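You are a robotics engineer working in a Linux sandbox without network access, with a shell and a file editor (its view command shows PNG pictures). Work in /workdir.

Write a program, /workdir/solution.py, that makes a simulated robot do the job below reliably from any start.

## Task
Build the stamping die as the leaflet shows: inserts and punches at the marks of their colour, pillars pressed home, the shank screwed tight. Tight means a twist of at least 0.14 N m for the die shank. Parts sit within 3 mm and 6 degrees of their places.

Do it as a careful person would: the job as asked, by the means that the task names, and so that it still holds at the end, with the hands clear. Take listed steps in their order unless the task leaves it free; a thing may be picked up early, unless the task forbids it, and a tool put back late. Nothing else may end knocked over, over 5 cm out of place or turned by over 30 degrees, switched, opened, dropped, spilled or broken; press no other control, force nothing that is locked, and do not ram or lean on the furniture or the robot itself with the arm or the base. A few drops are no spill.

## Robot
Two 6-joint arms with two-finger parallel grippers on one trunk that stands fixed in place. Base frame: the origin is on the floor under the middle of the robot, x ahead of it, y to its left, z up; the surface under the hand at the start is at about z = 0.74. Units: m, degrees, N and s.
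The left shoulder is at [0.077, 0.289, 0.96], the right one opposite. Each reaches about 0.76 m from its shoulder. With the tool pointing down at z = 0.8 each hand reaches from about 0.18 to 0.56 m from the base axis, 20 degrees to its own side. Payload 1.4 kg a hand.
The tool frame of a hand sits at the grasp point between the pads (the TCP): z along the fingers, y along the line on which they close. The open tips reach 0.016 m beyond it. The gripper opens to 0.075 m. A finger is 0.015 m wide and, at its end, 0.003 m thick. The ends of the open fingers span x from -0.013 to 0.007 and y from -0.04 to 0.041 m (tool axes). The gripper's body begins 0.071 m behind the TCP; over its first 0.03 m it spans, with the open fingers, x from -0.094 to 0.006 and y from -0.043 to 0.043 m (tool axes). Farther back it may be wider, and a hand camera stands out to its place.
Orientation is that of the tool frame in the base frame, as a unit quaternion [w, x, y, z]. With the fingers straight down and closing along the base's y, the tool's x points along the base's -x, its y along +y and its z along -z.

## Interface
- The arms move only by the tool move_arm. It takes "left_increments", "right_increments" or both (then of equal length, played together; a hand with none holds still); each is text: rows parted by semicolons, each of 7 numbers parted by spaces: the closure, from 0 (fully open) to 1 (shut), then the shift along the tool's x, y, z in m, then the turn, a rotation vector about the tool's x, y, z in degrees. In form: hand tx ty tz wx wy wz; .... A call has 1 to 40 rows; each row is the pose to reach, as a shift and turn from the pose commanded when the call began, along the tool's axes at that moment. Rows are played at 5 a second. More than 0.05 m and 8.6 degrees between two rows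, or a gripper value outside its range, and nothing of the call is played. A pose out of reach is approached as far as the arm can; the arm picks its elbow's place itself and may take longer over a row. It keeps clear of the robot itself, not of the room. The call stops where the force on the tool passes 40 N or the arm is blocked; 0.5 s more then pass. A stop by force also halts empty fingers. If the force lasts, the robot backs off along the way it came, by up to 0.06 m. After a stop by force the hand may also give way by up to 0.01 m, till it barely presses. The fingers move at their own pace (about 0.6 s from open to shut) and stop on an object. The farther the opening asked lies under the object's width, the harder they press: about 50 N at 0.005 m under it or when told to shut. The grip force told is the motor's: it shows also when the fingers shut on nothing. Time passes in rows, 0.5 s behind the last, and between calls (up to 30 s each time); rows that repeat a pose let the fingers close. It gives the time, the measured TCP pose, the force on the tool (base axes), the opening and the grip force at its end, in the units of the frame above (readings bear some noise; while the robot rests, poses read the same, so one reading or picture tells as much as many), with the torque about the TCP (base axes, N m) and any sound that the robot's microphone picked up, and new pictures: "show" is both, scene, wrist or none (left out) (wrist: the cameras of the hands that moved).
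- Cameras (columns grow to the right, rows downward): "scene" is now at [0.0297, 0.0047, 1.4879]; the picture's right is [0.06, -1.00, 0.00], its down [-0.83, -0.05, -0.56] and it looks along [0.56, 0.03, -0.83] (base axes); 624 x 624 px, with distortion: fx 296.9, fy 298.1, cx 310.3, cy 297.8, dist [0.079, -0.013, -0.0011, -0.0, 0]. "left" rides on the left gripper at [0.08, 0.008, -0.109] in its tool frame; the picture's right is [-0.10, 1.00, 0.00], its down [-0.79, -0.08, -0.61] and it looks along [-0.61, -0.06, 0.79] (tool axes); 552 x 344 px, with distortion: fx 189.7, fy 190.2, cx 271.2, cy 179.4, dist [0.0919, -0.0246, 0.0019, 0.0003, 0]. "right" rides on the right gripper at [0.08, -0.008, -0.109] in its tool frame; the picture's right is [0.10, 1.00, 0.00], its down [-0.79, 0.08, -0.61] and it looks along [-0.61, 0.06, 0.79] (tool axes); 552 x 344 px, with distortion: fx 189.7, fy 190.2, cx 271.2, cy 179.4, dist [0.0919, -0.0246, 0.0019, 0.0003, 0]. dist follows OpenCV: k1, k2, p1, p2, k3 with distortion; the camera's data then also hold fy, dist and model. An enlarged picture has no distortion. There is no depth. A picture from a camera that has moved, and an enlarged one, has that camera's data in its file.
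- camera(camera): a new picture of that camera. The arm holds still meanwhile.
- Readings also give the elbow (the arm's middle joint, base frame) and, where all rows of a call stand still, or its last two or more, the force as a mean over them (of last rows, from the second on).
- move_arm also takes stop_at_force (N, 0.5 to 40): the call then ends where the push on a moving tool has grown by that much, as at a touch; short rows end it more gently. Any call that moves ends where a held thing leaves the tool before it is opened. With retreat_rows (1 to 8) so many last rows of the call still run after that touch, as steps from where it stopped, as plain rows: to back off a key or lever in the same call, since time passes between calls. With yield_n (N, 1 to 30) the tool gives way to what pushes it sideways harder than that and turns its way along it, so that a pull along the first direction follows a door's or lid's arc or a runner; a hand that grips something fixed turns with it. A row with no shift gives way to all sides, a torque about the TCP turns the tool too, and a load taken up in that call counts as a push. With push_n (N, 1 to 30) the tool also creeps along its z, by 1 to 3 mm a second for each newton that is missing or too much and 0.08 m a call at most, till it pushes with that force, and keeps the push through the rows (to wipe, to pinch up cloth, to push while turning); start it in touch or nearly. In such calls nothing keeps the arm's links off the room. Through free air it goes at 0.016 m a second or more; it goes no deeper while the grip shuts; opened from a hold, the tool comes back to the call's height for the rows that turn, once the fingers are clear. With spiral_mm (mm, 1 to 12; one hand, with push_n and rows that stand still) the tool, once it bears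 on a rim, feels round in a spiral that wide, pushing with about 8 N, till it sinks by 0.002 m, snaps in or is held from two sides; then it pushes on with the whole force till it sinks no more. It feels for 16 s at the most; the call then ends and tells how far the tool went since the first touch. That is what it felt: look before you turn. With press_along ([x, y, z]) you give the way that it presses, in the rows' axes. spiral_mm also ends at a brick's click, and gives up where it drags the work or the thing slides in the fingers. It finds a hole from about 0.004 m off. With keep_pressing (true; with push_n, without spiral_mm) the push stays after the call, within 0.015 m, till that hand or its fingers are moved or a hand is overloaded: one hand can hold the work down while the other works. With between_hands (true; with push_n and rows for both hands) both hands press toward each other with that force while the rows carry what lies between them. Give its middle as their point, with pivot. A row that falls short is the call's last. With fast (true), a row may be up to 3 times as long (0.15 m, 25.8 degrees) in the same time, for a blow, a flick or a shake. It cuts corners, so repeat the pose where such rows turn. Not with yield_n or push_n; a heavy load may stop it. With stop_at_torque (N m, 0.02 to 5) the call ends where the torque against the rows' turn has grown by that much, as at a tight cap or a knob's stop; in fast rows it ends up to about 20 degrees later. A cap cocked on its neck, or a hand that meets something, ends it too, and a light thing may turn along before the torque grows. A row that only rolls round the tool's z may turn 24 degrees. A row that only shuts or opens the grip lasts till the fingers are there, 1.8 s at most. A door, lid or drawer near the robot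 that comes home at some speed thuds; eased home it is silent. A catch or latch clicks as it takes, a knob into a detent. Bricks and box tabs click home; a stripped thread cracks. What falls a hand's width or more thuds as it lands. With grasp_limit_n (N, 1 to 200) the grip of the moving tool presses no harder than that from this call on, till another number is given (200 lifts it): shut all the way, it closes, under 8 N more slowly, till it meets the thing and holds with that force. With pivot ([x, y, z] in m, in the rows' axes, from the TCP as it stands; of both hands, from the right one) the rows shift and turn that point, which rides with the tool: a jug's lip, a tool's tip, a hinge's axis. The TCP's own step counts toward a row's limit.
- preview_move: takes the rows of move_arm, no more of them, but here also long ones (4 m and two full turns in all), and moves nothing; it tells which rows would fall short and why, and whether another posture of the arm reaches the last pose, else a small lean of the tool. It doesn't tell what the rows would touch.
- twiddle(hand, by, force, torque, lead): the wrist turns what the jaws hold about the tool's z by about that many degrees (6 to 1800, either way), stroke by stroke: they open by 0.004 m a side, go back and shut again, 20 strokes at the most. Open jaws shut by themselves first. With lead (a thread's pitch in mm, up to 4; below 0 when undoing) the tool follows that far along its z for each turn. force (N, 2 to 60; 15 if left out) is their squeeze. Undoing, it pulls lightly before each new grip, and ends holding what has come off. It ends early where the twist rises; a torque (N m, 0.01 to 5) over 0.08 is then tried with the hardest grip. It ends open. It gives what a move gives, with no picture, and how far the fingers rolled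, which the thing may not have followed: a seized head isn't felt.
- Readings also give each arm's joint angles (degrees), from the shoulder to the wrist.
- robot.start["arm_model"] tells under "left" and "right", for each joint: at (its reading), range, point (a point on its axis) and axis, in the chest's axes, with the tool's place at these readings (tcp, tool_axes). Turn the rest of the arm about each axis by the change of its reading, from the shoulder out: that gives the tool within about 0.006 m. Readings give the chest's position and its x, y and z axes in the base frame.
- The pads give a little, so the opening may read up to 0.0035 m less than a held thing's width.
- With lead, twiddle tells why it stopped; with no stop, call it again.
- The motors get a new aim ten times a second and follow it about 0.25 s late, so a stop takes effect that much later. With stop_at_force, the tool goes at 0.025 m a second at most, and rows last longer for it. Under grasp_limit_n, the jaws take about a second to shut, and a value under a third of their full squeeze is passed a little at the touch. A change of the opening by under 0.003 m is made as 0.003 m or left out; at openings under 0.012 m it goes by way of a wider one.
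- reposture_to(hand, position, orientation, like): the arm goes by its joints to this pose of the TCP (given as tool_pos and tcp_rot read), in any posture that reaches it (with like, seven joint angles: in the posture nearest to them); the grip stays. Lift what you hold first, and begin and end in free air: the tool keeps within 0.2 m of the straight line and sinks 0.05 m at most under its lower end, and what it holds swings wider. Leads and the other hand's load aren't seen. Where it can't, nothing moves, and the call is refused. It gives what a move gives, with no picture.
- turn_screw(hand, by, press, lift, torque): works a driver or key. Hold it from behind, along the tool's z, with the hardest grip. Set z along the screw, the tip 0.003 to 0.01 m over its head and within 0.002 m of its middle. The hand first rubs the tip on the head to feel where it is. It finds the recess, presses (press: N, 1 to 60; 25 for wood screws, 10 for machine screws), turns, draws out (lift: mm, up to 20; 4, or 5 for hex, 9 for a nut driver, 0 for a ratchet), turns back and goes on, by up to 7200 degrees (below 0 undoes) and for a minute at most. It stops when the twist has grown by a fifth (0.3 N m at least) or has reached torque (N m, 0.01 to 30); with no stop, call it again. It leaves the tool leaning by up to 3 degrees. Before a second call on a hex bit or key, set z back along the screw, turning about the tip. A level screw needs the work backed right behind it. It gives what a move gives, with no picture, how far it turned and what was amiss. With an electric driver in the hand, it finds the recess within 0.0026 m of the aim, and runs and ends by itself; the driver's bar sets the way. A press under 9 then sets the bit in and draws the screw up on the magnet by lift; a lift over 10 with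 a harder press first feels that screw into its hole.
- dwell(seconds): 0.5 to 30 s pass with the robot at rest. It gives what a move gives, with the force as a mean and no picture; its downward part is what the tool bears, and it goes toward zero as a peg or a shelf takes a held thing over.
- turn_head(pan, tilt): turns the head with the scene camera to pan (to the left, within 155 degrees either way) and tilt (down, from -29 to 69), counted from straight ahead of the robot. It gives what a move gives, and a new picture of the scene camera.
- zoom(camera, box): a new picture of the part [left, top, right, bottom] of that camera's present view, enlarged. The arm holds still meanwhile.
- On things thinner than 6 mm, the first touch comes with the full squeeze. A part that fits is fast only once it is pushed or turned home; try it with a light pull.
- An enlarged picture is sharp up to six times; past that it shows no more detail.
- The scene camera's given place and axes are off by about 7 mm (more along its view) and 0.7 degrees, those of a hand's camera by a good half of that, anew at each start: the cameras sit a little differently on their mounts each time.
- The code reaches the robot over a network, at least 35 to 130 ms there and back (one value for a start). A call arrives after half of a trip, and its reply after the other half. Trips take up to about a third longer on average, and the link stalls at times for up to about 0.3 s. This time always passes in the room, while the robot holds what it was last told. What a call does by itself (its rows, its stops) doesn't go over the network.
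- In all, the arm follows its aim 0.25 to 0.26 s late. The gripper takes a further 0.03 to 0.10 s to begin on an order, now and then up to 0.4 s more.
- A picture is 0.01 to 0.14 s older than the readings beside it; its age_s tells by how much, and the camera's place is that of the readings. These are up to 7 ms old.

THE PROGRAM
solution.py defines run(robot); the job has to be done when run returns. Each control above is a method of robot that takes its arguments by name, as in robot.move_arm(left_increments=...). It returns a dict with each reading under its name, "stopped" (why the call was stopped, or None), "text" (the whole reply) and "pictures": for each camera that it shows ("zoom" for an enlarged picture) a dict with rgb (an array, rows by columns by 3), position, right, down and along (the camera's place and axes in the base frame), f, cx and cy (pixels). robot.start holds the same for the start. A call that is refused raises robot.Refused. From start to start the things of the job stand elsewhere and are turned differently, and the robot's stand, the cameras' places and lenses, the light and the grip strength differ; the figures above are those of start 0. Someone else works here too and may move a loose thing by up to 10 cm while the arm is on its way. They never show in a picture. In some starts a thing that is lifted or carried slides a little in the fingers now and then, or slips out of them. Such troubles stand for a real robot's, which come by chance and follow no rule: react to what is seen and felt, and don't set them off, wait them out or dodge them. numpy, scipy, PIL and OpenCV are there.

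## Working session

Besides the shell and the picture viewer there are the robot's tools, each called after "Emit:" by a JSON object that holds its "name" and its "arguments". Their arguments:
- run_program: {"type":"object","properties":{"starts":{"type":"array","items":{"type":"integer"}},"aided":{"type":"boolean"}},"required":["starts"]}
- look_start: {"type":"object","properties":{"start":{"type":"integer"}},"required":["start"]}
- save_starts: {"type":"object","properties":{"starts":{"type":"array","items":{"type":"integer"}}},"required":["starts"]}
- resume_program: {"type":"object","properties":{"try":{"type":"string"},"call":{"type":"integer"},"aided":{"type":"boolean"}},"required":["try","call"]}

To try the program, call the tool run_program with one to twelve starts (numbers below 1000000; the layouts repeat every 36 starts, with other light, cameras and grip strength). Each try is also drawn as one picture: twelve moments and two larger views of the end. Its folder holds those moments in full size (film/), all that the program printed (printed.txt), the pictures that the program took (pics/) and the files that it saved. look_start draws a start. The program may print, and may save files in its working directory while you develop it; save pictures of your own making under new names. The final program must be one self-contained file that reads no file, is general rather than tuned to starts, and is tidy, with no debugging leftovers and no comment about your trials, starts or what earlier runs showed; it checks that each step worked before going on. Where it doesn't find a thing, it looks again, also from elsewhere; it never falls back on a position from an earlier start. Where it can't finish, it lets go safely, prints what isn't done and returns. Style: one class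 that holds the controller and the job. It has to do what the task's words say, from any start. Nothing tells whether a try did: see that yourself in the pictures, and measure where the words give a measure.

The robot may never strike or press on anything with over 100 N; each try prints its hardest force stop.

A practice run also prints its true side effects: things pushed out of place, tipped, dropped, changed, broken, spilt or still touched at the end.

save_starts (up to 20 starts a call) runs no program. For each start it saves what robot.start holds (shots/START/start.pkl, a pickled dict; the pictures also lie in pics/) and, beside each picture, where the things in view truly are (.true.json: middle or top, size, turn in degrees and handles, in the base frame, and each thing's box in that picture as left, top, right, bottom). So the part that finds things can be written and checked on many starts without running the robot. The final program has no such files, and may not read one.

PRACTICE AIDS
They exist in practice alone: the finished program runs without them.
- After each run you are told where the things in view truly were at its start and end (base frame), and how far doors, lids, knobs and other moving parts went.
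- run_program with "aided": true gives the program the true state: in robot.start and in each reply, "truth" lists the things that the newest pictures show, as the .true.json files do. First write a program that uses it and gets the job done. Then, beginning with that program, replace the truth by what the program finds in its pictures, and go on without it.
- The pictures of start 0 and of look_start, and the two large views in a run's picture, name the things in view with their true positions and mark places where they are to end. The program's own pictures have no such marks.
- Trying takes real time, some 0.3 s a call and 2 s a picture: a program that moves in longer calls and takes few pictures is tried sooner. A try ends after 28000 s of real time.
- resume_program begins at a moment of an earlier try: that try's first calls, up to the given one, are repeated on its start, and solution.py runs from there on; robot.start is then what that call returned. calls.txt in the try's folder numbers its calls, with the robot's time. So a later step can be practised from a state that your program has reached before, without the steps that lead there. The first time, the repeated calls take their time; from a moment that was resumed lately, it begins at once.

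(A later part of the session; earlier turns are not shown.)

Emit:
{"name": "run_program", "arguments": {"starts": [2,17,37,40,43,44,46,47]}}

```text
start 2: the program ran to its end; ended at 1348 s after 738 calls; force stops 0; side effects: none; picture: runs/045_start2/film.png
truly, at the start (base frame, m): die shoe middle [0.394, -0.091, 0.752], turned -152.0 degrees; strip guide middle [0.367, 0.328, 0.754], turned 21.0 degrees; die spring middle [0.212, -0.097, 0.756], turned 116.0 degrees; bronze bush middle [0.534, -0.489, 0.751], turned -148.0 degrees; strip guide middle [0.517, 0.379, 0.754], turned 35.0 degrees; die spring middle [0.186, -0.377, 0.756], turned 72.0 degrees; bronze bush middle [0.361, -0.235, 0.751], turned -85.0 degrees; pilot insert middle [0.29, -0.342, 0.752], turned 110.0 degrees; pilot punch middle [0.44, -0.382, 0.778], turned -90.0 degrees; slot insert middle [0.174, -0.193, 0.752], turned -74.0 degrees; slot punch middle [0.44, -0.299, 0.779], turned -90.0 degrees; form insert middle [0.291, -0.29, 0.752], turned -144.0 degrees; form punch middle [0.44, -0.424, 0.778], turned -90.0 degrees; parting insert middle [0.236, -0.314, 0.752], turned 97.0 degrees; parting punch middle [0.44, -0.34, 0.778], turned -90.0 degrees; stripper plate middle [0.214, 0.161, 0.745], turned 72.0 degrees
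truly, at the end (base frame, m): die shoe middle [0.356, -0.043, 0.752], turned -152.0 degrees; strip guide middle [0.346, -0.023, 0.762], turned 28.0 degrees; die spring middle [0.414, -0.012, 0.802], turned -61.0 degrees; bronze bush middle [0.297, -0.074, 0.829], turned -106.0 degrees; strip guide middle [0.366, -0.063, 0.762], turned 27.0 degrees; bronze bush middle [0.414, -0.013, 0.829], turned -59.0 degrees; pilot insert middle [0.39, -0.025, 0.76], turned -152.0 degrees; pilot punch middle [0.39, -0.025, 0.81], turned 28.0 degrees; slot insert middle [0.367, -0.036, 0.76], turned -152.0 degrees; slot punch middle [0.367, -0.038, 0.81], turned -152.0 degrees; form insert middle [0.344, -0.049, 0.76], turned -152.0 degrees; form punch middle [0.344, -0.049, 0.81], turned 27.0 degrees; parting insert middle [0.321, -0.06, 0.76], turned -152.0 degrees; parting punch middle [0.321, -0.061, 0.81], turned 27.0 degrees; stripper plate middle [0.356, -0.043, 0.781], turned 27.0 degrees; punch plate middle [0.355, -0.043, 0.827], turned 28.0 degrees
The die is built.
[738 t1348 f441] real 1221 cpu 323

start 17: the program ran to its end; ended at 1596 s after 872 calls; force stops 0; side effects: none; picture: runs/045_start17/film.png
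truly, at the start (base frame, m): die shoe middle [0.515, 0.146, 0.752], turned 15.0 degrees; strip guide middle [0.495, 0.312, 0.754], turned -129.0 degrees; die spring middle [0.365, -0.25, 0.756], turned -107.0 degrees; bronze bush middle [0.723, -0.072, 0.751], turned -72.0 degrees; strip guide middle [0.377, 0.146, 0.754], turned 83.0 degrees; die spring middle [0.276, -0.124, 0.756], turned 117.0 degrees; bronze bush middle [0.712, 0.049, 0.751], turned -124.0 degrees; pilot insert middle [0.404, -0.074, 0.752], turned 107.0 degrees; pilot punch middle [0.54, -0.132, 0.778], turned -90.0 degrees; slot insert middle [0.306, 0.019, 0.752], turned -28.0 degrees; slot punch middle [0.54, -0.049, 0.779], turned -90.0 degrees; form insert middle [0.448, -0.178, 0.752], turned -77.0 degrees; form punch middle [0.54, -0.174, 0.778], turned -90.0 degrees; parting insert middle [0.389, 0.021, 0.752], turned 29.0 degrees; parting punch middle [0.54, -0.09, 0.778], turned -90.0 degrees; stripper plate middle [0.376, 0.397, 0.745], turned -112.0 degrees
truly, at the end (base frame, m): die shoe middle [0.353, 0.057, 0.752], turned 15.0 degrees; strip guide middle [0.347, 0.078, 0.762], turned -165.0 degrees; strip guide middle [0.358, 0.035, 0.762], turned -165.0 degrees; die spring middle [0.288, 0.04, 0.802], turned 128.0 degrees; pilot insert middle [0.315, 0.047, 0.76], turned 15.0 degrees; pilot punch middle [0.315, 0.047, 0.81], turned -165.0 degrees; slot insert middle [0.34, 0.053, 0.76], turned 15.0 degrees; slot punch middle [0.34, 0.053, 0.81], turned -165.0 degrees; form insert middle [0.365, 0.06, 0.76], turned -165.0 degrees; form punch middle [0.365, 0.06, 0.81], turned -165.0 degrees; parting insert middle [0.391, 0.067, 0.76], turned 15.0 degrees; parting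 punch middle [0.391, 0.066, 0.81], turned -165.0 degrees; stripper plate middle [0.353, 0.057, 0.781], turned -165.0 degrees; punch plate middle [0.353, 0.057, 0.827], turned -166.0 degrees; top plate middle [0.352, 0.057, 0.851], turned 14.0 degrees; guide pillar middle [0.289, 0.04, 0.806], turned -50.0 degrees
Trouble: stopped in row 4 (left hand): the held thing left the tool; the commanded pose is now the measured one.
Trouble: the hand is held up on its way.
Trouble: the fingers do not get down to the bush.
Trouble: stopped in row 1 (left hand): the held thing left the tool; the commanded pose is now the measured one.
Trouble: stopped in row 8 (right hand): the held thing left the tool; the commanded pose is now the measured one.
Trouble: stopped in row 9 (right hand): the held thing left the tool; the commanded pose is now the measured one.
The die is built.
[872 t1596 f614] real 965 cpu 94

start 37: the program ran to its end; ended at 1356 s after 734 calls; force stops 0; side effects: none; picture: runs/045_start37/film.png
truly, at the start (base frame, m): die shoe middle [0.322, 0.267, 0.752], turned -132.0 degrees; die spring middle [0.409, -0.076, 0.756], turned 137.0 degrees; bronze bush middle [0.42, -0.208, 0.751], turned 131.0 degrees; strip guide middle [0.485, 0.233, 0.754], turned 100.0 degrees; die spring middle [0.562, -0.047, 0.756], turned -124.0 degrees; bronze bush middle [0.31, -0.103, 0.751], turned -151.0 degrees; pilot insert middle [0.276, 0.006, 0.752], turned 126.0 degrees; pilot punch middle [0.49, -0.132, 0.778], turned -90.0 degrees; slot insert middle [0.303, 0.081, 0.752], turned -50.0 degrees; slot punch middle [0.49, -0.049, 0.779], turned -90.0 degrees; form insert middle [0.562, -0.13, 0.752], turned -32.0 degrees; form punch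 middle [0.49, -0.174, 0.778], turned -90.0 degrees; parting insert middle [0.411, 0.04, 0.752], turned 51.0 degrees; parting punch middle [0.49, -0.09, 0.778], turned -90.0 degrees; stripper plate middle [0.249, 0.51, 0.745], turned -75.0 degrees; punch plate middle [0.378, 0.516, 0.745], turned -66.0 degrees
truly, at the end (base frame, m): die shoe middle [0.301, 0.053, 0.752], turned -132.0 degrees; die spring middle [0.346, 0.102, 0.802], turned 145.0 degrees; bronze bush middle [0.257, 0.004, 0.829], turned 94.0 degrees; strip guide middle [0.285, 0.067, 0.762], turned 48.0 degrees; die spring middle [0.257, 0.003, 0.802], turned -100.0 degrees; bronze bush middle [0.346, 0.101, 0.829], turned -156.0 degrees; pilot insert middle [0.328, 0.082, 0.76], turned -132.0 degrees; pilot punch middle [0.327, 0.081, 0.81], turned -133.0 degrees; slot insert middle [0.31, 0.063, 0.76], turned -132.0 degrees; slot punch middle [0.31, 0.062, 0.81], turned -132.0 degrees; form insert middle [0.292, 0.043, 0.76], turned 48.0 degrees; form punch middle [0.292, 0.042, 0.81], turned -132.0 degrees; parting insert middle [0.275, 0.024, 0.76], turned 48.0 degrees; parting punch middle [0.275, 0.023, 0.81], turned -133.0 degrees; stripper plate middle [0.301, 0.052, 0.781], turned 48.0 degrees; punch plate middle [0.301, 0.052, 0.827], turned 48.0 degrees
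Trouble: the guide is not at its seat.
Trouble: the guide cannot be reached.
The die is built.
[734 t1356 f452] real 945 cpu 68

start 40: the program ran to its end; ended at 1641 s after 914 calls; force stops 0; side effects: none; picture: runs/045_start40/film.png
truly, at the start (base frame, m): die shoe middle [0.367, 0.081, 0.752], turned 172.0 degrees; strip guide middle [0.365, 0.432, 0.754], turned 163.0 degrees; die spring middle [0.392, -0.234, 0.756], turned 60.0 degrees; bronze bush middle [0.408, -0.408, 0.751], turned 53.0 degrees; strip guide middle [0.574, 0.165, 0.754], turned 115.0 degrees; die spring middle [0.426, -0.048, 0.756], turned -4.0 degrees; bronze bush middle [0.227, -0.113, 0.751], turned 85.0 degrees; pilot insert middle [0.267, -0.264, 0.752], turned 112.0 degrees; pilot punch middle [0.49, -0.232, 0.778], turned -90.0 degrees; slot insert middle [0.273, -0.01, 0.752], turned 160.0 degrees; slot punch middle [0.49, -0.149, 0.779], turned -90.0 degrees; form insert middle [0.43, -0.144, 0.752], turned 30.0 degrees; form punch middle [0.49, -0.274, 0.778], turned -90.0 degrees; parting insert middle [0.295, -0.135, 0.752], turned -55.0 degrees; parting punch middle [0.49, -0.19, 0.778], turned -90.0 degrees; stripper plate middle [0.226, 0.285, 0.745], turned -99.0 degrees
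truly, at the end (base frame, m): die shoe middle [0.305, 0.039, 0.752], turned 172.0 degrees; strip guide middle [0.302, 0.017, 0.762], turned 172.0 degrees; die spring middle [0.239, 0.049, 0.802], turned 160.0 degrees; bronze bush middle [0.24, 0.048, 0.829], turned 130.0 degrees; strip guide middle [0.308, 0.061, 0.762], turned 172.0 degrees; die spring middle [0.37, 0.03, 0.802], turned 29.0 degrees; bronze bush middle [0.37, 0.03, 0.829], turned 19.0 degrees; pilot insert middle [0.344, 0.034, 0.76], turned 172.0 degrees; pilot punch middle [0.344, 0.033, 0.81], turned 172.0 degrees; slot insert middle [0.319, 0.038, 0.76], turned 172.0 degrees; slot punch middle [0.318, 0.037, 0.81], turned 172.0 degrees; form insert middle [0.292, 0.041, 0.76], turned 172.0 degrees; form punch middle [0.292, 0.041, 0.81], turned 172.0 degrees; parting insert middle [0.267, 0.045, 0.76], turned -7.0 degrees; parting punch middle [0.267, 0.045, 0.81], turned 172.0 degrees; stripper plate middle [0.306, 0.039, 0.781], turned 172.0 degrees
Trouble: a move fell short.
Trouble: the spring is not where it was.
Trouble: stopped in row 5 (right hand): the held thing left the tool; the commanded pose is now the measured one.
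The die is built.
[914 t1640 f497] real 1081 cpu 73

start 43: the program ran to its end; ended at 832 s after 438 calls; force stops 0; side effects: none; picture: runs/045_start43/film.png
truly, at the start (base frame, m): die shoe middle [0.319, 0.215, 0.752], turned -49.0 degrees; strip guide middle [0.498, 0.561, 0.754], turned -124.0 degrees; die spring middle [0.332, -0.081, 0.756], turned -116.0 degrees; bronze bush middle [0.465, 0.237, 0.751], turned 89.0 degrees; strip guide middle [0.519, 0.263, 0.754], turned 86.0 degrees; die spring middle [0.263, 0.039, 0.756], turned 179.0 degrees; bronze bush middle [0.246, -0.067, 0.751], turned -58.0 degrees; pilot insert middle [0.331, -0.137, 0.752], turned -13.0 degrees; pilot punch middle [0.49, -0.132, 0.778], turned -90.0 degrees; slot insert middle [0.43, 0.018, 0.752], turned 83.0 degrees; slot punch middle [0.49, -0.049, 0.779], turned -90.0 degrees; form insert middle [0.435, -0.205, 0.752], turned -34.0 degrees; form punch middle [0.49, -0.174, 0.778], turned -90.0 degrees; parting insert middle [0.348, 0.012, 0.752], turned 116.0 degrees; parting punch middle [0.49, -0.09, 0.778], turned -90.0 degrees; stripper plate middle [0.312, 0.493, 0.745], turned -82.0 degrees
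truly, at the end (base frame, m): die shoe middle [0.301, 0.041, 0.752], turned -50.0 degrees; strip guide middle [0.317, 0.055, 0.762], turned 130.0 degrees; die spring middle [0.396, -0.098, 0.756], turned -92.0 degrees; bronze bush middle [0.465, 0.237, 0.751], turned 89.0 degrees; strip guide middle [0.284, 0.027, 0.762], turned -50.0 degrees; die spring middle [0.397, -0.158, 0.756], turned 172.0 degrees; bronze bush middle [0.246, -0.067, 0.751], turned -58.0 degrees; pilot insert middle [0.276, 0.071, 0.76], turned 130.0 degrees; pilot punch middle [0.49, -0.132, 0.778], turned -90.0 degrees; slot insert middle [0.292, 0.051, 0.76], turned 129.0 degrees; slot punch middle [0.49, -0.049, 0.779], turned -90.0 degrees; form insert middle [0.309, 0.031, 0.76], turned 130.0 degrees; form punch middle [0.49, -0.174, 0.778], turned -90.0 degrees; parting insert middle [0.326, 0.012, 0.76], turned -50.0 degrees; parting punch middle [0.49, -0.09, 0.778], turned -90.0 degrees; stripper plate middle [0.312, 0.493, 0.745], turned -82.0 degrees
Trouble: a move fell short.
Trouble: the fingers missed the pillar.
Trouble: the pillar is not where it was.
Trouble: the pillar is not where it was.
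Trouble: the pillar is not where it was.
Trouble: the fingers missed the pillar.
Trouble: the pillar is not where it was.
Trouble: the pillar is not where it was.
Trouble: the pillar is not where it was.
Trouble: the pillar is not where it was.
Trouble: the pillar is not where it was.
Not done: pillar, stripper, spring, spring, bush, bush, holder, red punch, yellow punch, blue punch, grey punch, top plate, shank, tightening the shank
[438 t832 f446] real 440 cpu 73

start 44: the program ran to its end; ended at 1237 s after 684 calls; force stops 0; side effects: none; picture: runs/045_start44/film.png
truly, at the start (base frame, m): die shoe middle [0.306, 0.149, 0.752], turned 173.0 degrees; strip guide middle [0.553, 0.46, 0.754], turned -128.0 degrees; die spring middle [0.402, 0.261, 0.756], turned 61.0 degrees; bronze bush middle [0.261, -0.143, 0.751], turned 108.0 degrees; strip guide middle [0.461, 0.632, 0.754], turned 159.0 degrees; die spring middle [0.247, -0.2, 0.756], turned 57.0 degrees; bronze bush middle [0.583, -0.153, 0.751], turned -98.0 degrees; pilot insert middle [0.365, -0.107, 0.752], turned -25.0 degrees; pilot punch middle [0.49, -0.132, 0.778], turned -90.0 degrees; slot insert middle [0.372, 0.05, 0.752], turned -55.0 degrees; slot punch middle [0.49, -0.049, 0.779], turned -90.0 degrees; form insert middle [0.398, -0.028, 0.752], turned 82.0 degrees; form punch middle [0.49, -0.174, 0.778], turned -90.0 degrees; parting insert middle [0.223, -0.021, 0.752], turned 68.0 degrees; parting punch middle [0.49, -0.09, 0.778], turned -90.0 degrees; stripper plate middle [0.265, 0.58, 0.745], turned -97.0 degrees
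truly, at the end (base frame, m): die shoe middle [0.296, 0.044, 0.752], turned 173.0 degrees; strip guide middle [0.298, 0.066, 0.762], turned 173.0 degrees; die spring middle [0.361, 0.036, 0.802], turned 32.0 degrees; bronze bush middle [0.361, 0.036, 0.829], turned 147.0 degrees; strip guide middle [0.293, 0.022, 0.762], turned 173.0 degrees; die spring middle [0.23, 0.052, 0.802], turned 85.0 degrees; bronze bush middle [0.23, 0.052, 0.829], turned -65.0 degrees; pilot insert middle [0.334, 0.04, 0.76], turned -7.0 degrees; pilot punch middle [0.334, 0.039, 0.81], turned 173.0 degrees; slot insert middle [0.309, 0.043, 0.76], turned -8.0 degrees; slot punch middle [0.309, 0.042, 0.81], turned 173.0 degrees; form insert middle [0.283, 0.046, 0.76], turned -6.0 degrees; form punch middle [0.283, 0.046, 0.81], turned 173.0 degrees; parting insert middle [0.257, 0.049, 0.76], turned -6.0 degrees; parting punch middle [0.257, 0.049, 0.81], turned 173.0 degrees; stripper plate middle [0.296, 0.044, 0.781], turned 173.0 degrees
The die is built.
[684 t1237 f415] real 806 cpu 61

start 46: the program ran to its end; ended at 1304 s after 760 calls; force stops 0; side effects: none; picture: runs/045_start46/film.png
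truly, at the start (base frame, m): die shoe middle [0.333, 0.19, 0.752], turned 90.0 degrees; strip guide middle [0.579, 0.374, 0.754], turned -100.0 degrees; die spring middle [0.558, 0.143, 0.756], turned -74.0 degrees; bronze bush middle [0.333, 0.033, 0.751], turned 74.0 degrees; strip guide middle [0.518, 0.266, 0.754], turned -40.0 degrees; die spring middle [0.601, 0.025, 0.756], turned -65.0 degrees; bronze bush middle [0.568, 0.075, 0.751], turned -73.0 degrees; pilot insert middle [0.316, -0.072, 0.752], turned 85.0 degrees; pilot punch middle [0.49, -0.132, 0.778], turned -90.0 degrees; slot insert middle [0.422, 0.125, 0.752], turned 11.0 degrees; slot punch middle [0.49, -0.049, 0.779], turned -90.0 degrees; form insert middle [0.38, -0.116, 0.752], turned -131.0 degrees; form punch middle [0.49, -0.174, 0.778], turned -90.0 degrees; parting insert middle [0.404, -0.004, 0.752], turned -31.0 degrees; parting punch middle [0.49, -0.09, 0.778], turned -90.0 degrees; stripper plate middle [0.33, 0.489, 0.745], turned 96.0 degrees
truly, at the end (base frame, m): die shoe middle [0.301, 0.073, 0.752], turned 90.0 degrees; strip guide middle [0.279, 0.074, 0.762], turned -89.0 degrees; die spring middle [0.301, 0.008, 0.802], turned -126.0 degrees; bronze bush middle [0.301, 0.007, 0.829], turned 74.0 degrees; strip guide middle [0.323, 0.074, 0.762], turned -90.0 degrees; die spring middle [0.301, 0.139, 0.802], turned -103.0 degrees; bronze bush middle [0.3, 0.139, 0.829], turned -70.0 degrees; pilot insert middle [0.301, 0.034, 0.76], turned 90.0 degrees; pilot punch middle [0.301, 0.034, 0.81], turned -90.0 degrees; slot insert middle [0.302, 0.061, 0.76], turned -90.0 degrees; slot punch middle [0.301, 0.06, 0.81], turned -90.0 degrees; form insert middle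 [0.301, 0.086, 0.76], turned -89.0 degrees; form punch middle [0.301, 0.086, 0.81], turned -90.0 degrees; parting insert middle [0.3, 0.113, 0.76], turned -90.0 degrees; parting punch middle [0.3, 0.112, 0.81], turned -90.0 degrees; stripper plate middle [0.301, 0.074, 0.781], turned -90.0 degrees
Trouble: stopped in row 6 (left hand): the held thing left the tool; the commanded pose is now the measured one.
Trouble: the guide does not go in.
Trouble: the fingers do not get down to the yellow punch.
The die is built.
[760 t1304 f474] real 897 cpu 69

start 47: the program ran to its end; ended at 1375 s after 759 calls; force stops 0; side effects: none; picture: runs/045_start47/film.png
truly, at the start (base frame, m): die shoe middle [0.512, 0.193, 0.752], turned -76.0 degrees; strip guide middle [0.519, 0.515, 0.754], turned 11.0 degrees; die spring middle [0.379, 0.111, 0.756], turned 42.0 degrees; bronze bush middle [0.634, -0.387, 0.751], turned 127.0 degrees; strip guide middle [0.532, 0.328, 0.754], turned -10.0 degrees; die spring middle [0.271, -0.156, 0.756], turned -149.0 degrees; bronze bush middle [0.291, 0.035, 0.751], turned 130.0 degrees; pilot insert middle [0.218, -0.158, 0.752], turned -56.0 degrees; pilot punch middle [0.49, -0.232, 0.778], turned -90.0 degrees; slot insert middle [0.395, -0.037, 0.752], turned 1.0 degrees; slot punch middle [0.49, -0.149, 0.779], turned -90.0 degrees; form insert middle [0.407, -0.274, 0.752], turned 69.0 degrees; form punch middle [0.49, -0.274, 0.778], turned -90.0 degrees; parting insert middle [0.395, -0.179, 0.752], turned 130.0 degrees; parting punch middle [0.49, -0.19, 0.778], turned -90.0 degrees; stripper plate middle [0.217, 0.371, 0.745], turned -95.0 degrees
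truly, at the end (base frame, m): die shoe middle [0.332, 0.018, 0.752], turned -77.0 degrees; strip guide middle [0.353, 0.024, 0.762], turned -77.0 degrees; die spring middle [0.317, 0.083, 0.802], turned 4.0 degrees; bronze bush middle [0.347, -0.046, 0.829], turned -172.0 degrees; strip guide middle [0.31, 0.014, 0.762], turned -77.0 degrees; die spring middle [0.346, -0.046, 0.802], turned -143.0 degrees; bronze bush middle [0.317, 0.082, 0.829], turned -163.0 degrees; pilot insert middle [0.323, 0.057, 0.76], turned -77.0 degrees; pilot punch middle [0.322, 0.056, 0.81], turned -77.0 degrees; slot insert middle [0.329, 0.031, 0.76], turned 102.0 degrees; slot punch middle [0.328, 0.03, 0.81], turned -77.0 degrees; form insert middle [0.335, 0.005, 0.76], turned 103.0 degrees; form punch middle [0.334, 0.005, 0.81], turned -77.0 degrees; parting insert middle [0.34, -0.019, 0.76], turned -77.0 degrees; parting punch middle [0.34, -0.021, 0.81], turned -77.0 degrees; stripper plate middle [0.332, 0.018, 0.781], turned 103.0 degrees
The die is built.
[759 t1375 f431] real 917 cpu 82
```

```bash
cd /workdir; sed -i 's/enter \.\*(None|\[1-9\]\\\.\[0-9\]?)/enter .*(None|[2-9]\\.[0-9]?)/' dev/sm; dev/sm 045 170 12
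```

```text
== 045_start17 The die is built. [872 t1596 f614] real 965 cpu 94 
[220 t436 f278] TEXT move_arm stopped in row 4 (left hand): the held thing left the tool; the commanded pose is now the measured one
[401 t745 f375] !! travel the hand is held up on its way
[415 t773 f393] !! grasp the fingers do not get down to the bush
[433 t809 f411] TEXT move_arm stopped in row 1 (left hand): the held thing left the tool; the commanded pose is now the measured one
[501 t926 f461] twist_for holder None
[517 t964 f469] tow holder [577. 636.]
[562 t1047 f487] TEXT move_arm stopped in row 8 (right hand): the held thing left the tool; the commanded pose is now the measured one
[571 t1062 f505] review ['red punch'] [] [-0.8 -0.8 2.9 0.1 0.3 0.1] s0.77 18
[583 t1088 f538] TEXT move_arm stopped in row 9 (right hand): the held thing left the tool; the commanded pose is now the measured one
== 045_start2 The die is built. [738 t1348 f441] real 1221 cpu 323 
[8 t20 f63] overlook ['spring', 'yellow insert'] ['pillar', 'pillar', 'red punch', 'yellow punch', 'blue punch', 'grey punch', 'shank']
[43 t123 f194] overlook ['spring', 'yellow insert'] ['pillar', 'pillar', 'red punch', 'yellow punch', 'blue punch', 'grey punch', 'shank']
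[88 t205 f234] twist_for yellow insert -15
[179 t360 f281] press guide False '' 4.0 [-0.1 0.1 9.2]
[235 t430 f296] enter guide left [-3.4 0. -0.1]
[287 t516 f314] twist_for stripper None
[306 t589 f325] tow stripper [224. 164.]
== 045_start37 The die is built. [734 t1356 f452] real 945 cpu 68 
[211 t400 f278] seated guide False [ 0.1 0.4 -0.3 -0.1 0. 0.1] s0.55 [ 1.1 -0.7 7. -0.3 -1.8 0.1] s0.72
[215 t408 f282] seated guide False [ 0. -0.3 5.4 0.1 -0.2 -0.3] s0.47 [ 1.2 -1.3 3.6 1.9 0.6 -0.3] s0.55 [ 1. -0.9 -5.3 1.6 1.1 -0.7] s0.53
[225 t433 f295] seated guide False [-0. -0.4 4.2 0.1 0.1 0.1] s0.45 [ 1.1 -1.3 3.1 2. 0.8 -0.3] s0.55 [-0.3 -0.1 -4.2 1.5 -0. -0. ] s0.51
[225 t433 f295] twist_for guide None
[225 t433 f295] !! set_aside the guide cannot be reached
[271 t525 f325] seated guide False [ 0.1 0.5 -0.7 -0.2 0. 0. ] s0.53 [ 1.1 -0.5 6.9 -0.5 -0.9 -0.1] s0.72
== 045_start40 The die is built. [914 t1640 f497] real 1081 cpu 73 
[220 t454 f264] press guide False '' 4.0 [-2.3 0.7 9.2]
[231 t466 f268] TEXT move_arm left hand out of reach, approached as far as the arm can: row 1 (row 1: the arm would meet the robot's body; short by 0.005 m and 1.0 degree
[231 t467 f268] !! play a move fell short
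[238 t477 f268] put_away left
[373 t685 f322] enter pillar right None
[427 t750 f326] enter pillar right None
[487 t866 f349] !! find_closely the spring is not where it was
[530 t946 f383] TEXT move_arm stopped in row 5 (right hand): the held thing left the tool; the commanded pose is now the measured one
== 045_start43 Not done: pillar, stripper, spring, spring, bush, bush, holder, red punch, yellow punch, blue punch, grey punch, top plate, shank, tightening the shan
[312 t602 f299] TEXT move_arm left hand out of reach, approached as far as the arm can: row 1 (row 1: the arm would meet the robot's body; short by 0.01 m and 1.0 degrees
[312 t603 f299] !! play a move fell short
[330 t632 f299] put_away left
[343 t658 f308] !! grasp the fingers missed the pillar
[354 t682 f317] !! find_closely the pillar is not where it was
[384 t748 f345] !! find_closely the pillar is not where it was
[391 t760 f363] !! find_closely the pillar is not where it was
[400 t774 f376] !! grasp the fingers missed the pillar
[409 t786 f389] !! find_closely the pillar is not where it was
[416 t797 f402] !! find_closely the pillar is not where it was
[423 t806 f415] !! find_closely the pillar is not where it was
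[430 t817 f433] !! find_closely the pillar is not where it was
== 045_start44 The die is built. [684 t1237 f415] real 806 cpu 61 
== 045_start46 The die is built. [760 t1304 f474] real 897 cpu 69 
[50 t138 f191] TEXT move_arm stopped in row 6 (left hand): the held thing left the tool; the commanded pose is now the measured one
[230 t445 f309] press guide False '' 4.0 [-0. 0.4 7.7]
[238 t454 f313] press guide False '' 4.0 [-1. -1.1 5.7]
[239 t455 f313] !! mount the guide does not go in
[245 t468 f313] put_away left
[513 t903 f429] !! grasp the fingers do not get down to the yellow punch
== 045_start47 The die is built. [759 t1375 f431] real 917 cpu 82 
[318 t620 f305] twist_for stripper None
[335 t662 f317] tow stripper [231. 421.]
```

```bash
cd /workdir; ALL=1 dev/tg 045_start43 296 345 140 | grep -v "free_hands" | head -70; dev/tg 045_start43 345 402 170
```

```text
[296 t584 f299] glide [ 0.7 0.7 -0.1] 123.8
[297 t585 f299] glide [ 0.7 -0.8 1.6] 125.6
[298 t586 f299] glide [ 7.8 -4.9 8.7] C 118.6
[299 t588 f299] glide [-0.8 -1.6 1. ] C 122.7
[300 t589 f299] glide [-0.9 -0.2 -1.1] 120.6
[301 t590 f299] glide [ 0.3 -0.5 0.6] 122.3
[302 t591 f299] glide [ 4.8 -2.6 8.4] C 118.4
[303 t592 f299] glide [ 0.4 0. -0.1] C 121.3
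[304 t594 f299] glide [ 5.4 -2.1 7. ] C 117.0
[305 t595 f299] glide [ 0.8 -0.5 1.5] C 121.5
[306 t596 f299] glide [ 0.3 -0.2 0.3] 120.3
[307 t597 f299] glide [ 3.3 -1.7 5.4] C 115.4
[307 t597 f299] enter pillar left [-0. -1.3 0. ]
[308 t598 f299] glide [ 8.3 -4.3 8.3] C 113.2
[309 t600 f299] lean [ -0. -0. -18.] [284.7 83.9 847.4] [4.5, -0.9, 10.1]
[310 t601 f299] lean [ -0. -0. -23.] [230.1 134.8 799.4] [0.3, -1.0, -2.1]
[311 t602 f299] lean [ -0. -0. -28.] [207.5 150.9 773.5] [-0.6, 1.6, 0.1]
[312 t602 f299] TEXT move_arm left hand out of reach, approached as far as the arm can: row 1 (row 1: the arm would meet the robot's body; s
[312 t603 f299] !! play a move fell short
[313 t604 f299] regain left False
[314 t608 f299] glide [ 2.4 -1. -1.2] C 161.1
[315 t613 f299] travel [-3.3 3. -6.1] 
[316 t615 f299] glide [ 4.8 -5.3 12.5] C 130.1
[317 t616 f299] glide [ 1.9 -0.1 -1.7] C 131.5
[318 t617 f299] glide [-1. -0.1 -1.6] 131.5
[319 t618 f299] glide [-1.4 -0.3 0.3] 133.4
[320 t619 f299] glide [ 0.7 0.6 -0.8] 132.3
[321 t621 f299] glide [ 4.5 -5.9 11.7] C 129.3
[322 t622 f299] glide [-1.5 -0.3 -3.2] C 129.1
[323 t623 f299] glide [ 0.1 1.4 -4.1] 128.2
[324 t624 f299] glide [-1.8 0.4 -1.2] 131.1
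[325 t625 f299] glide [1.5 0.6 1.2] 133.5
[326 t627 f299] glide [-4.3 0.5 -2. ] C 115.6
[326 t627 f299] enter pillar left [-1.6 0. 0.7]
[327 t628 f299] glide [-5.5 1.5 -1.4] C 100.2
[328 t629 f299] lean [0. 0. 0.] [496.7 29.4 840.1] [-1.1, -1.1, 0.3]
[330 t632 f299] glide [ 1.4 -1.2 3.5] 148.6
[330 t632 f299] put_away left
[331 t633 f299] glide [ 1.8 -0.1 1.8] C 170.4
[333 t642 f299] travel [1.1 0.7 1.8] 
[336 t642 f307] review [] [] [-1.9 -0.4 -1.5 -0.2 -0.2 -0. ] s0.70 8
[338 t653 f307] travel [ 1.4 -0.9 3.8] 
[339 t653 f308] find_closely pillar [495.8 22.6 746.6] [0.41]
[340 t654 f308] glide [ 0.6 -0.6 0.4] 145.4
[341 t656 f308] glide [-0.2 -2.4 1.7] 106.6
[342 t657 f308] glide [0.7 0.1 0.1] 105.0
[343 t658 f308] !! grasp the fingers missed the pillar
[344 t659 f308] lean [0. 0. 0.] [495.9 22.4 843.6] [0.1, 0.1, 1.2]
[351 t671 f316] review [] [] [ 0.2 0.4 -1.3 -0.3 -0.1 0. ] s0.70 8
[354 t682 f317] !! find_closely the pillar is not where it was
[360 t693 f333] review [] [('lying pillar', ([177., 613.]))] [ 0.1 0.4 -1.1 -0.3 -0.1 0. ] s0.70 16
[363 t708 f334] find_closely pillar [501.8 -13.6 745.8] [0.56]
[366 t712 f334] grasp pillar w 12.9
[370 t722 f337] see_grip [-2.3 0. -3.4 -0.6 -0.2 0.3] s0.66 [-0.9 0. 0.9 -0.3 -2.2 0.2] s0.52 [-0.5 0.1 -0. -0.5 -0.5 0.3] s0.52
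[375 t729 f338] press pillar True 'snap' 18.0 [ 2.7 -0.9 -0.6]
[380 t734 f340] seated pillar True [-0. 0.1 1.6 -0.2 -0.1 0. ] s0.72
[380 t734 f340] == STEP fit_part 6 True fail 3
[384 t748 f345] !! find_closely the pillar is not where it was
[389 t753 f358] review [] [('lying pillar', ([191., 487.]))] [ 0.7 -1.3 -1.9 -0. -0.2 -0.1] s0.72 13
[391 t760 f363] !! find_closely the pillar is not where it was
[395 t764 f371] review [] [('lying pillar', ([179., 447.]))] [ 0.4 0.5 -1.8 -0. -0.2 -0. ] s0.72 8
[397 t769 f376] find_closely lying pillar [178. 448. 749.6] [0.67, 0.52, 0.61, 0.54, 0.52]
[400 t774 f376] !! grasp the fingers missed the pillar
```

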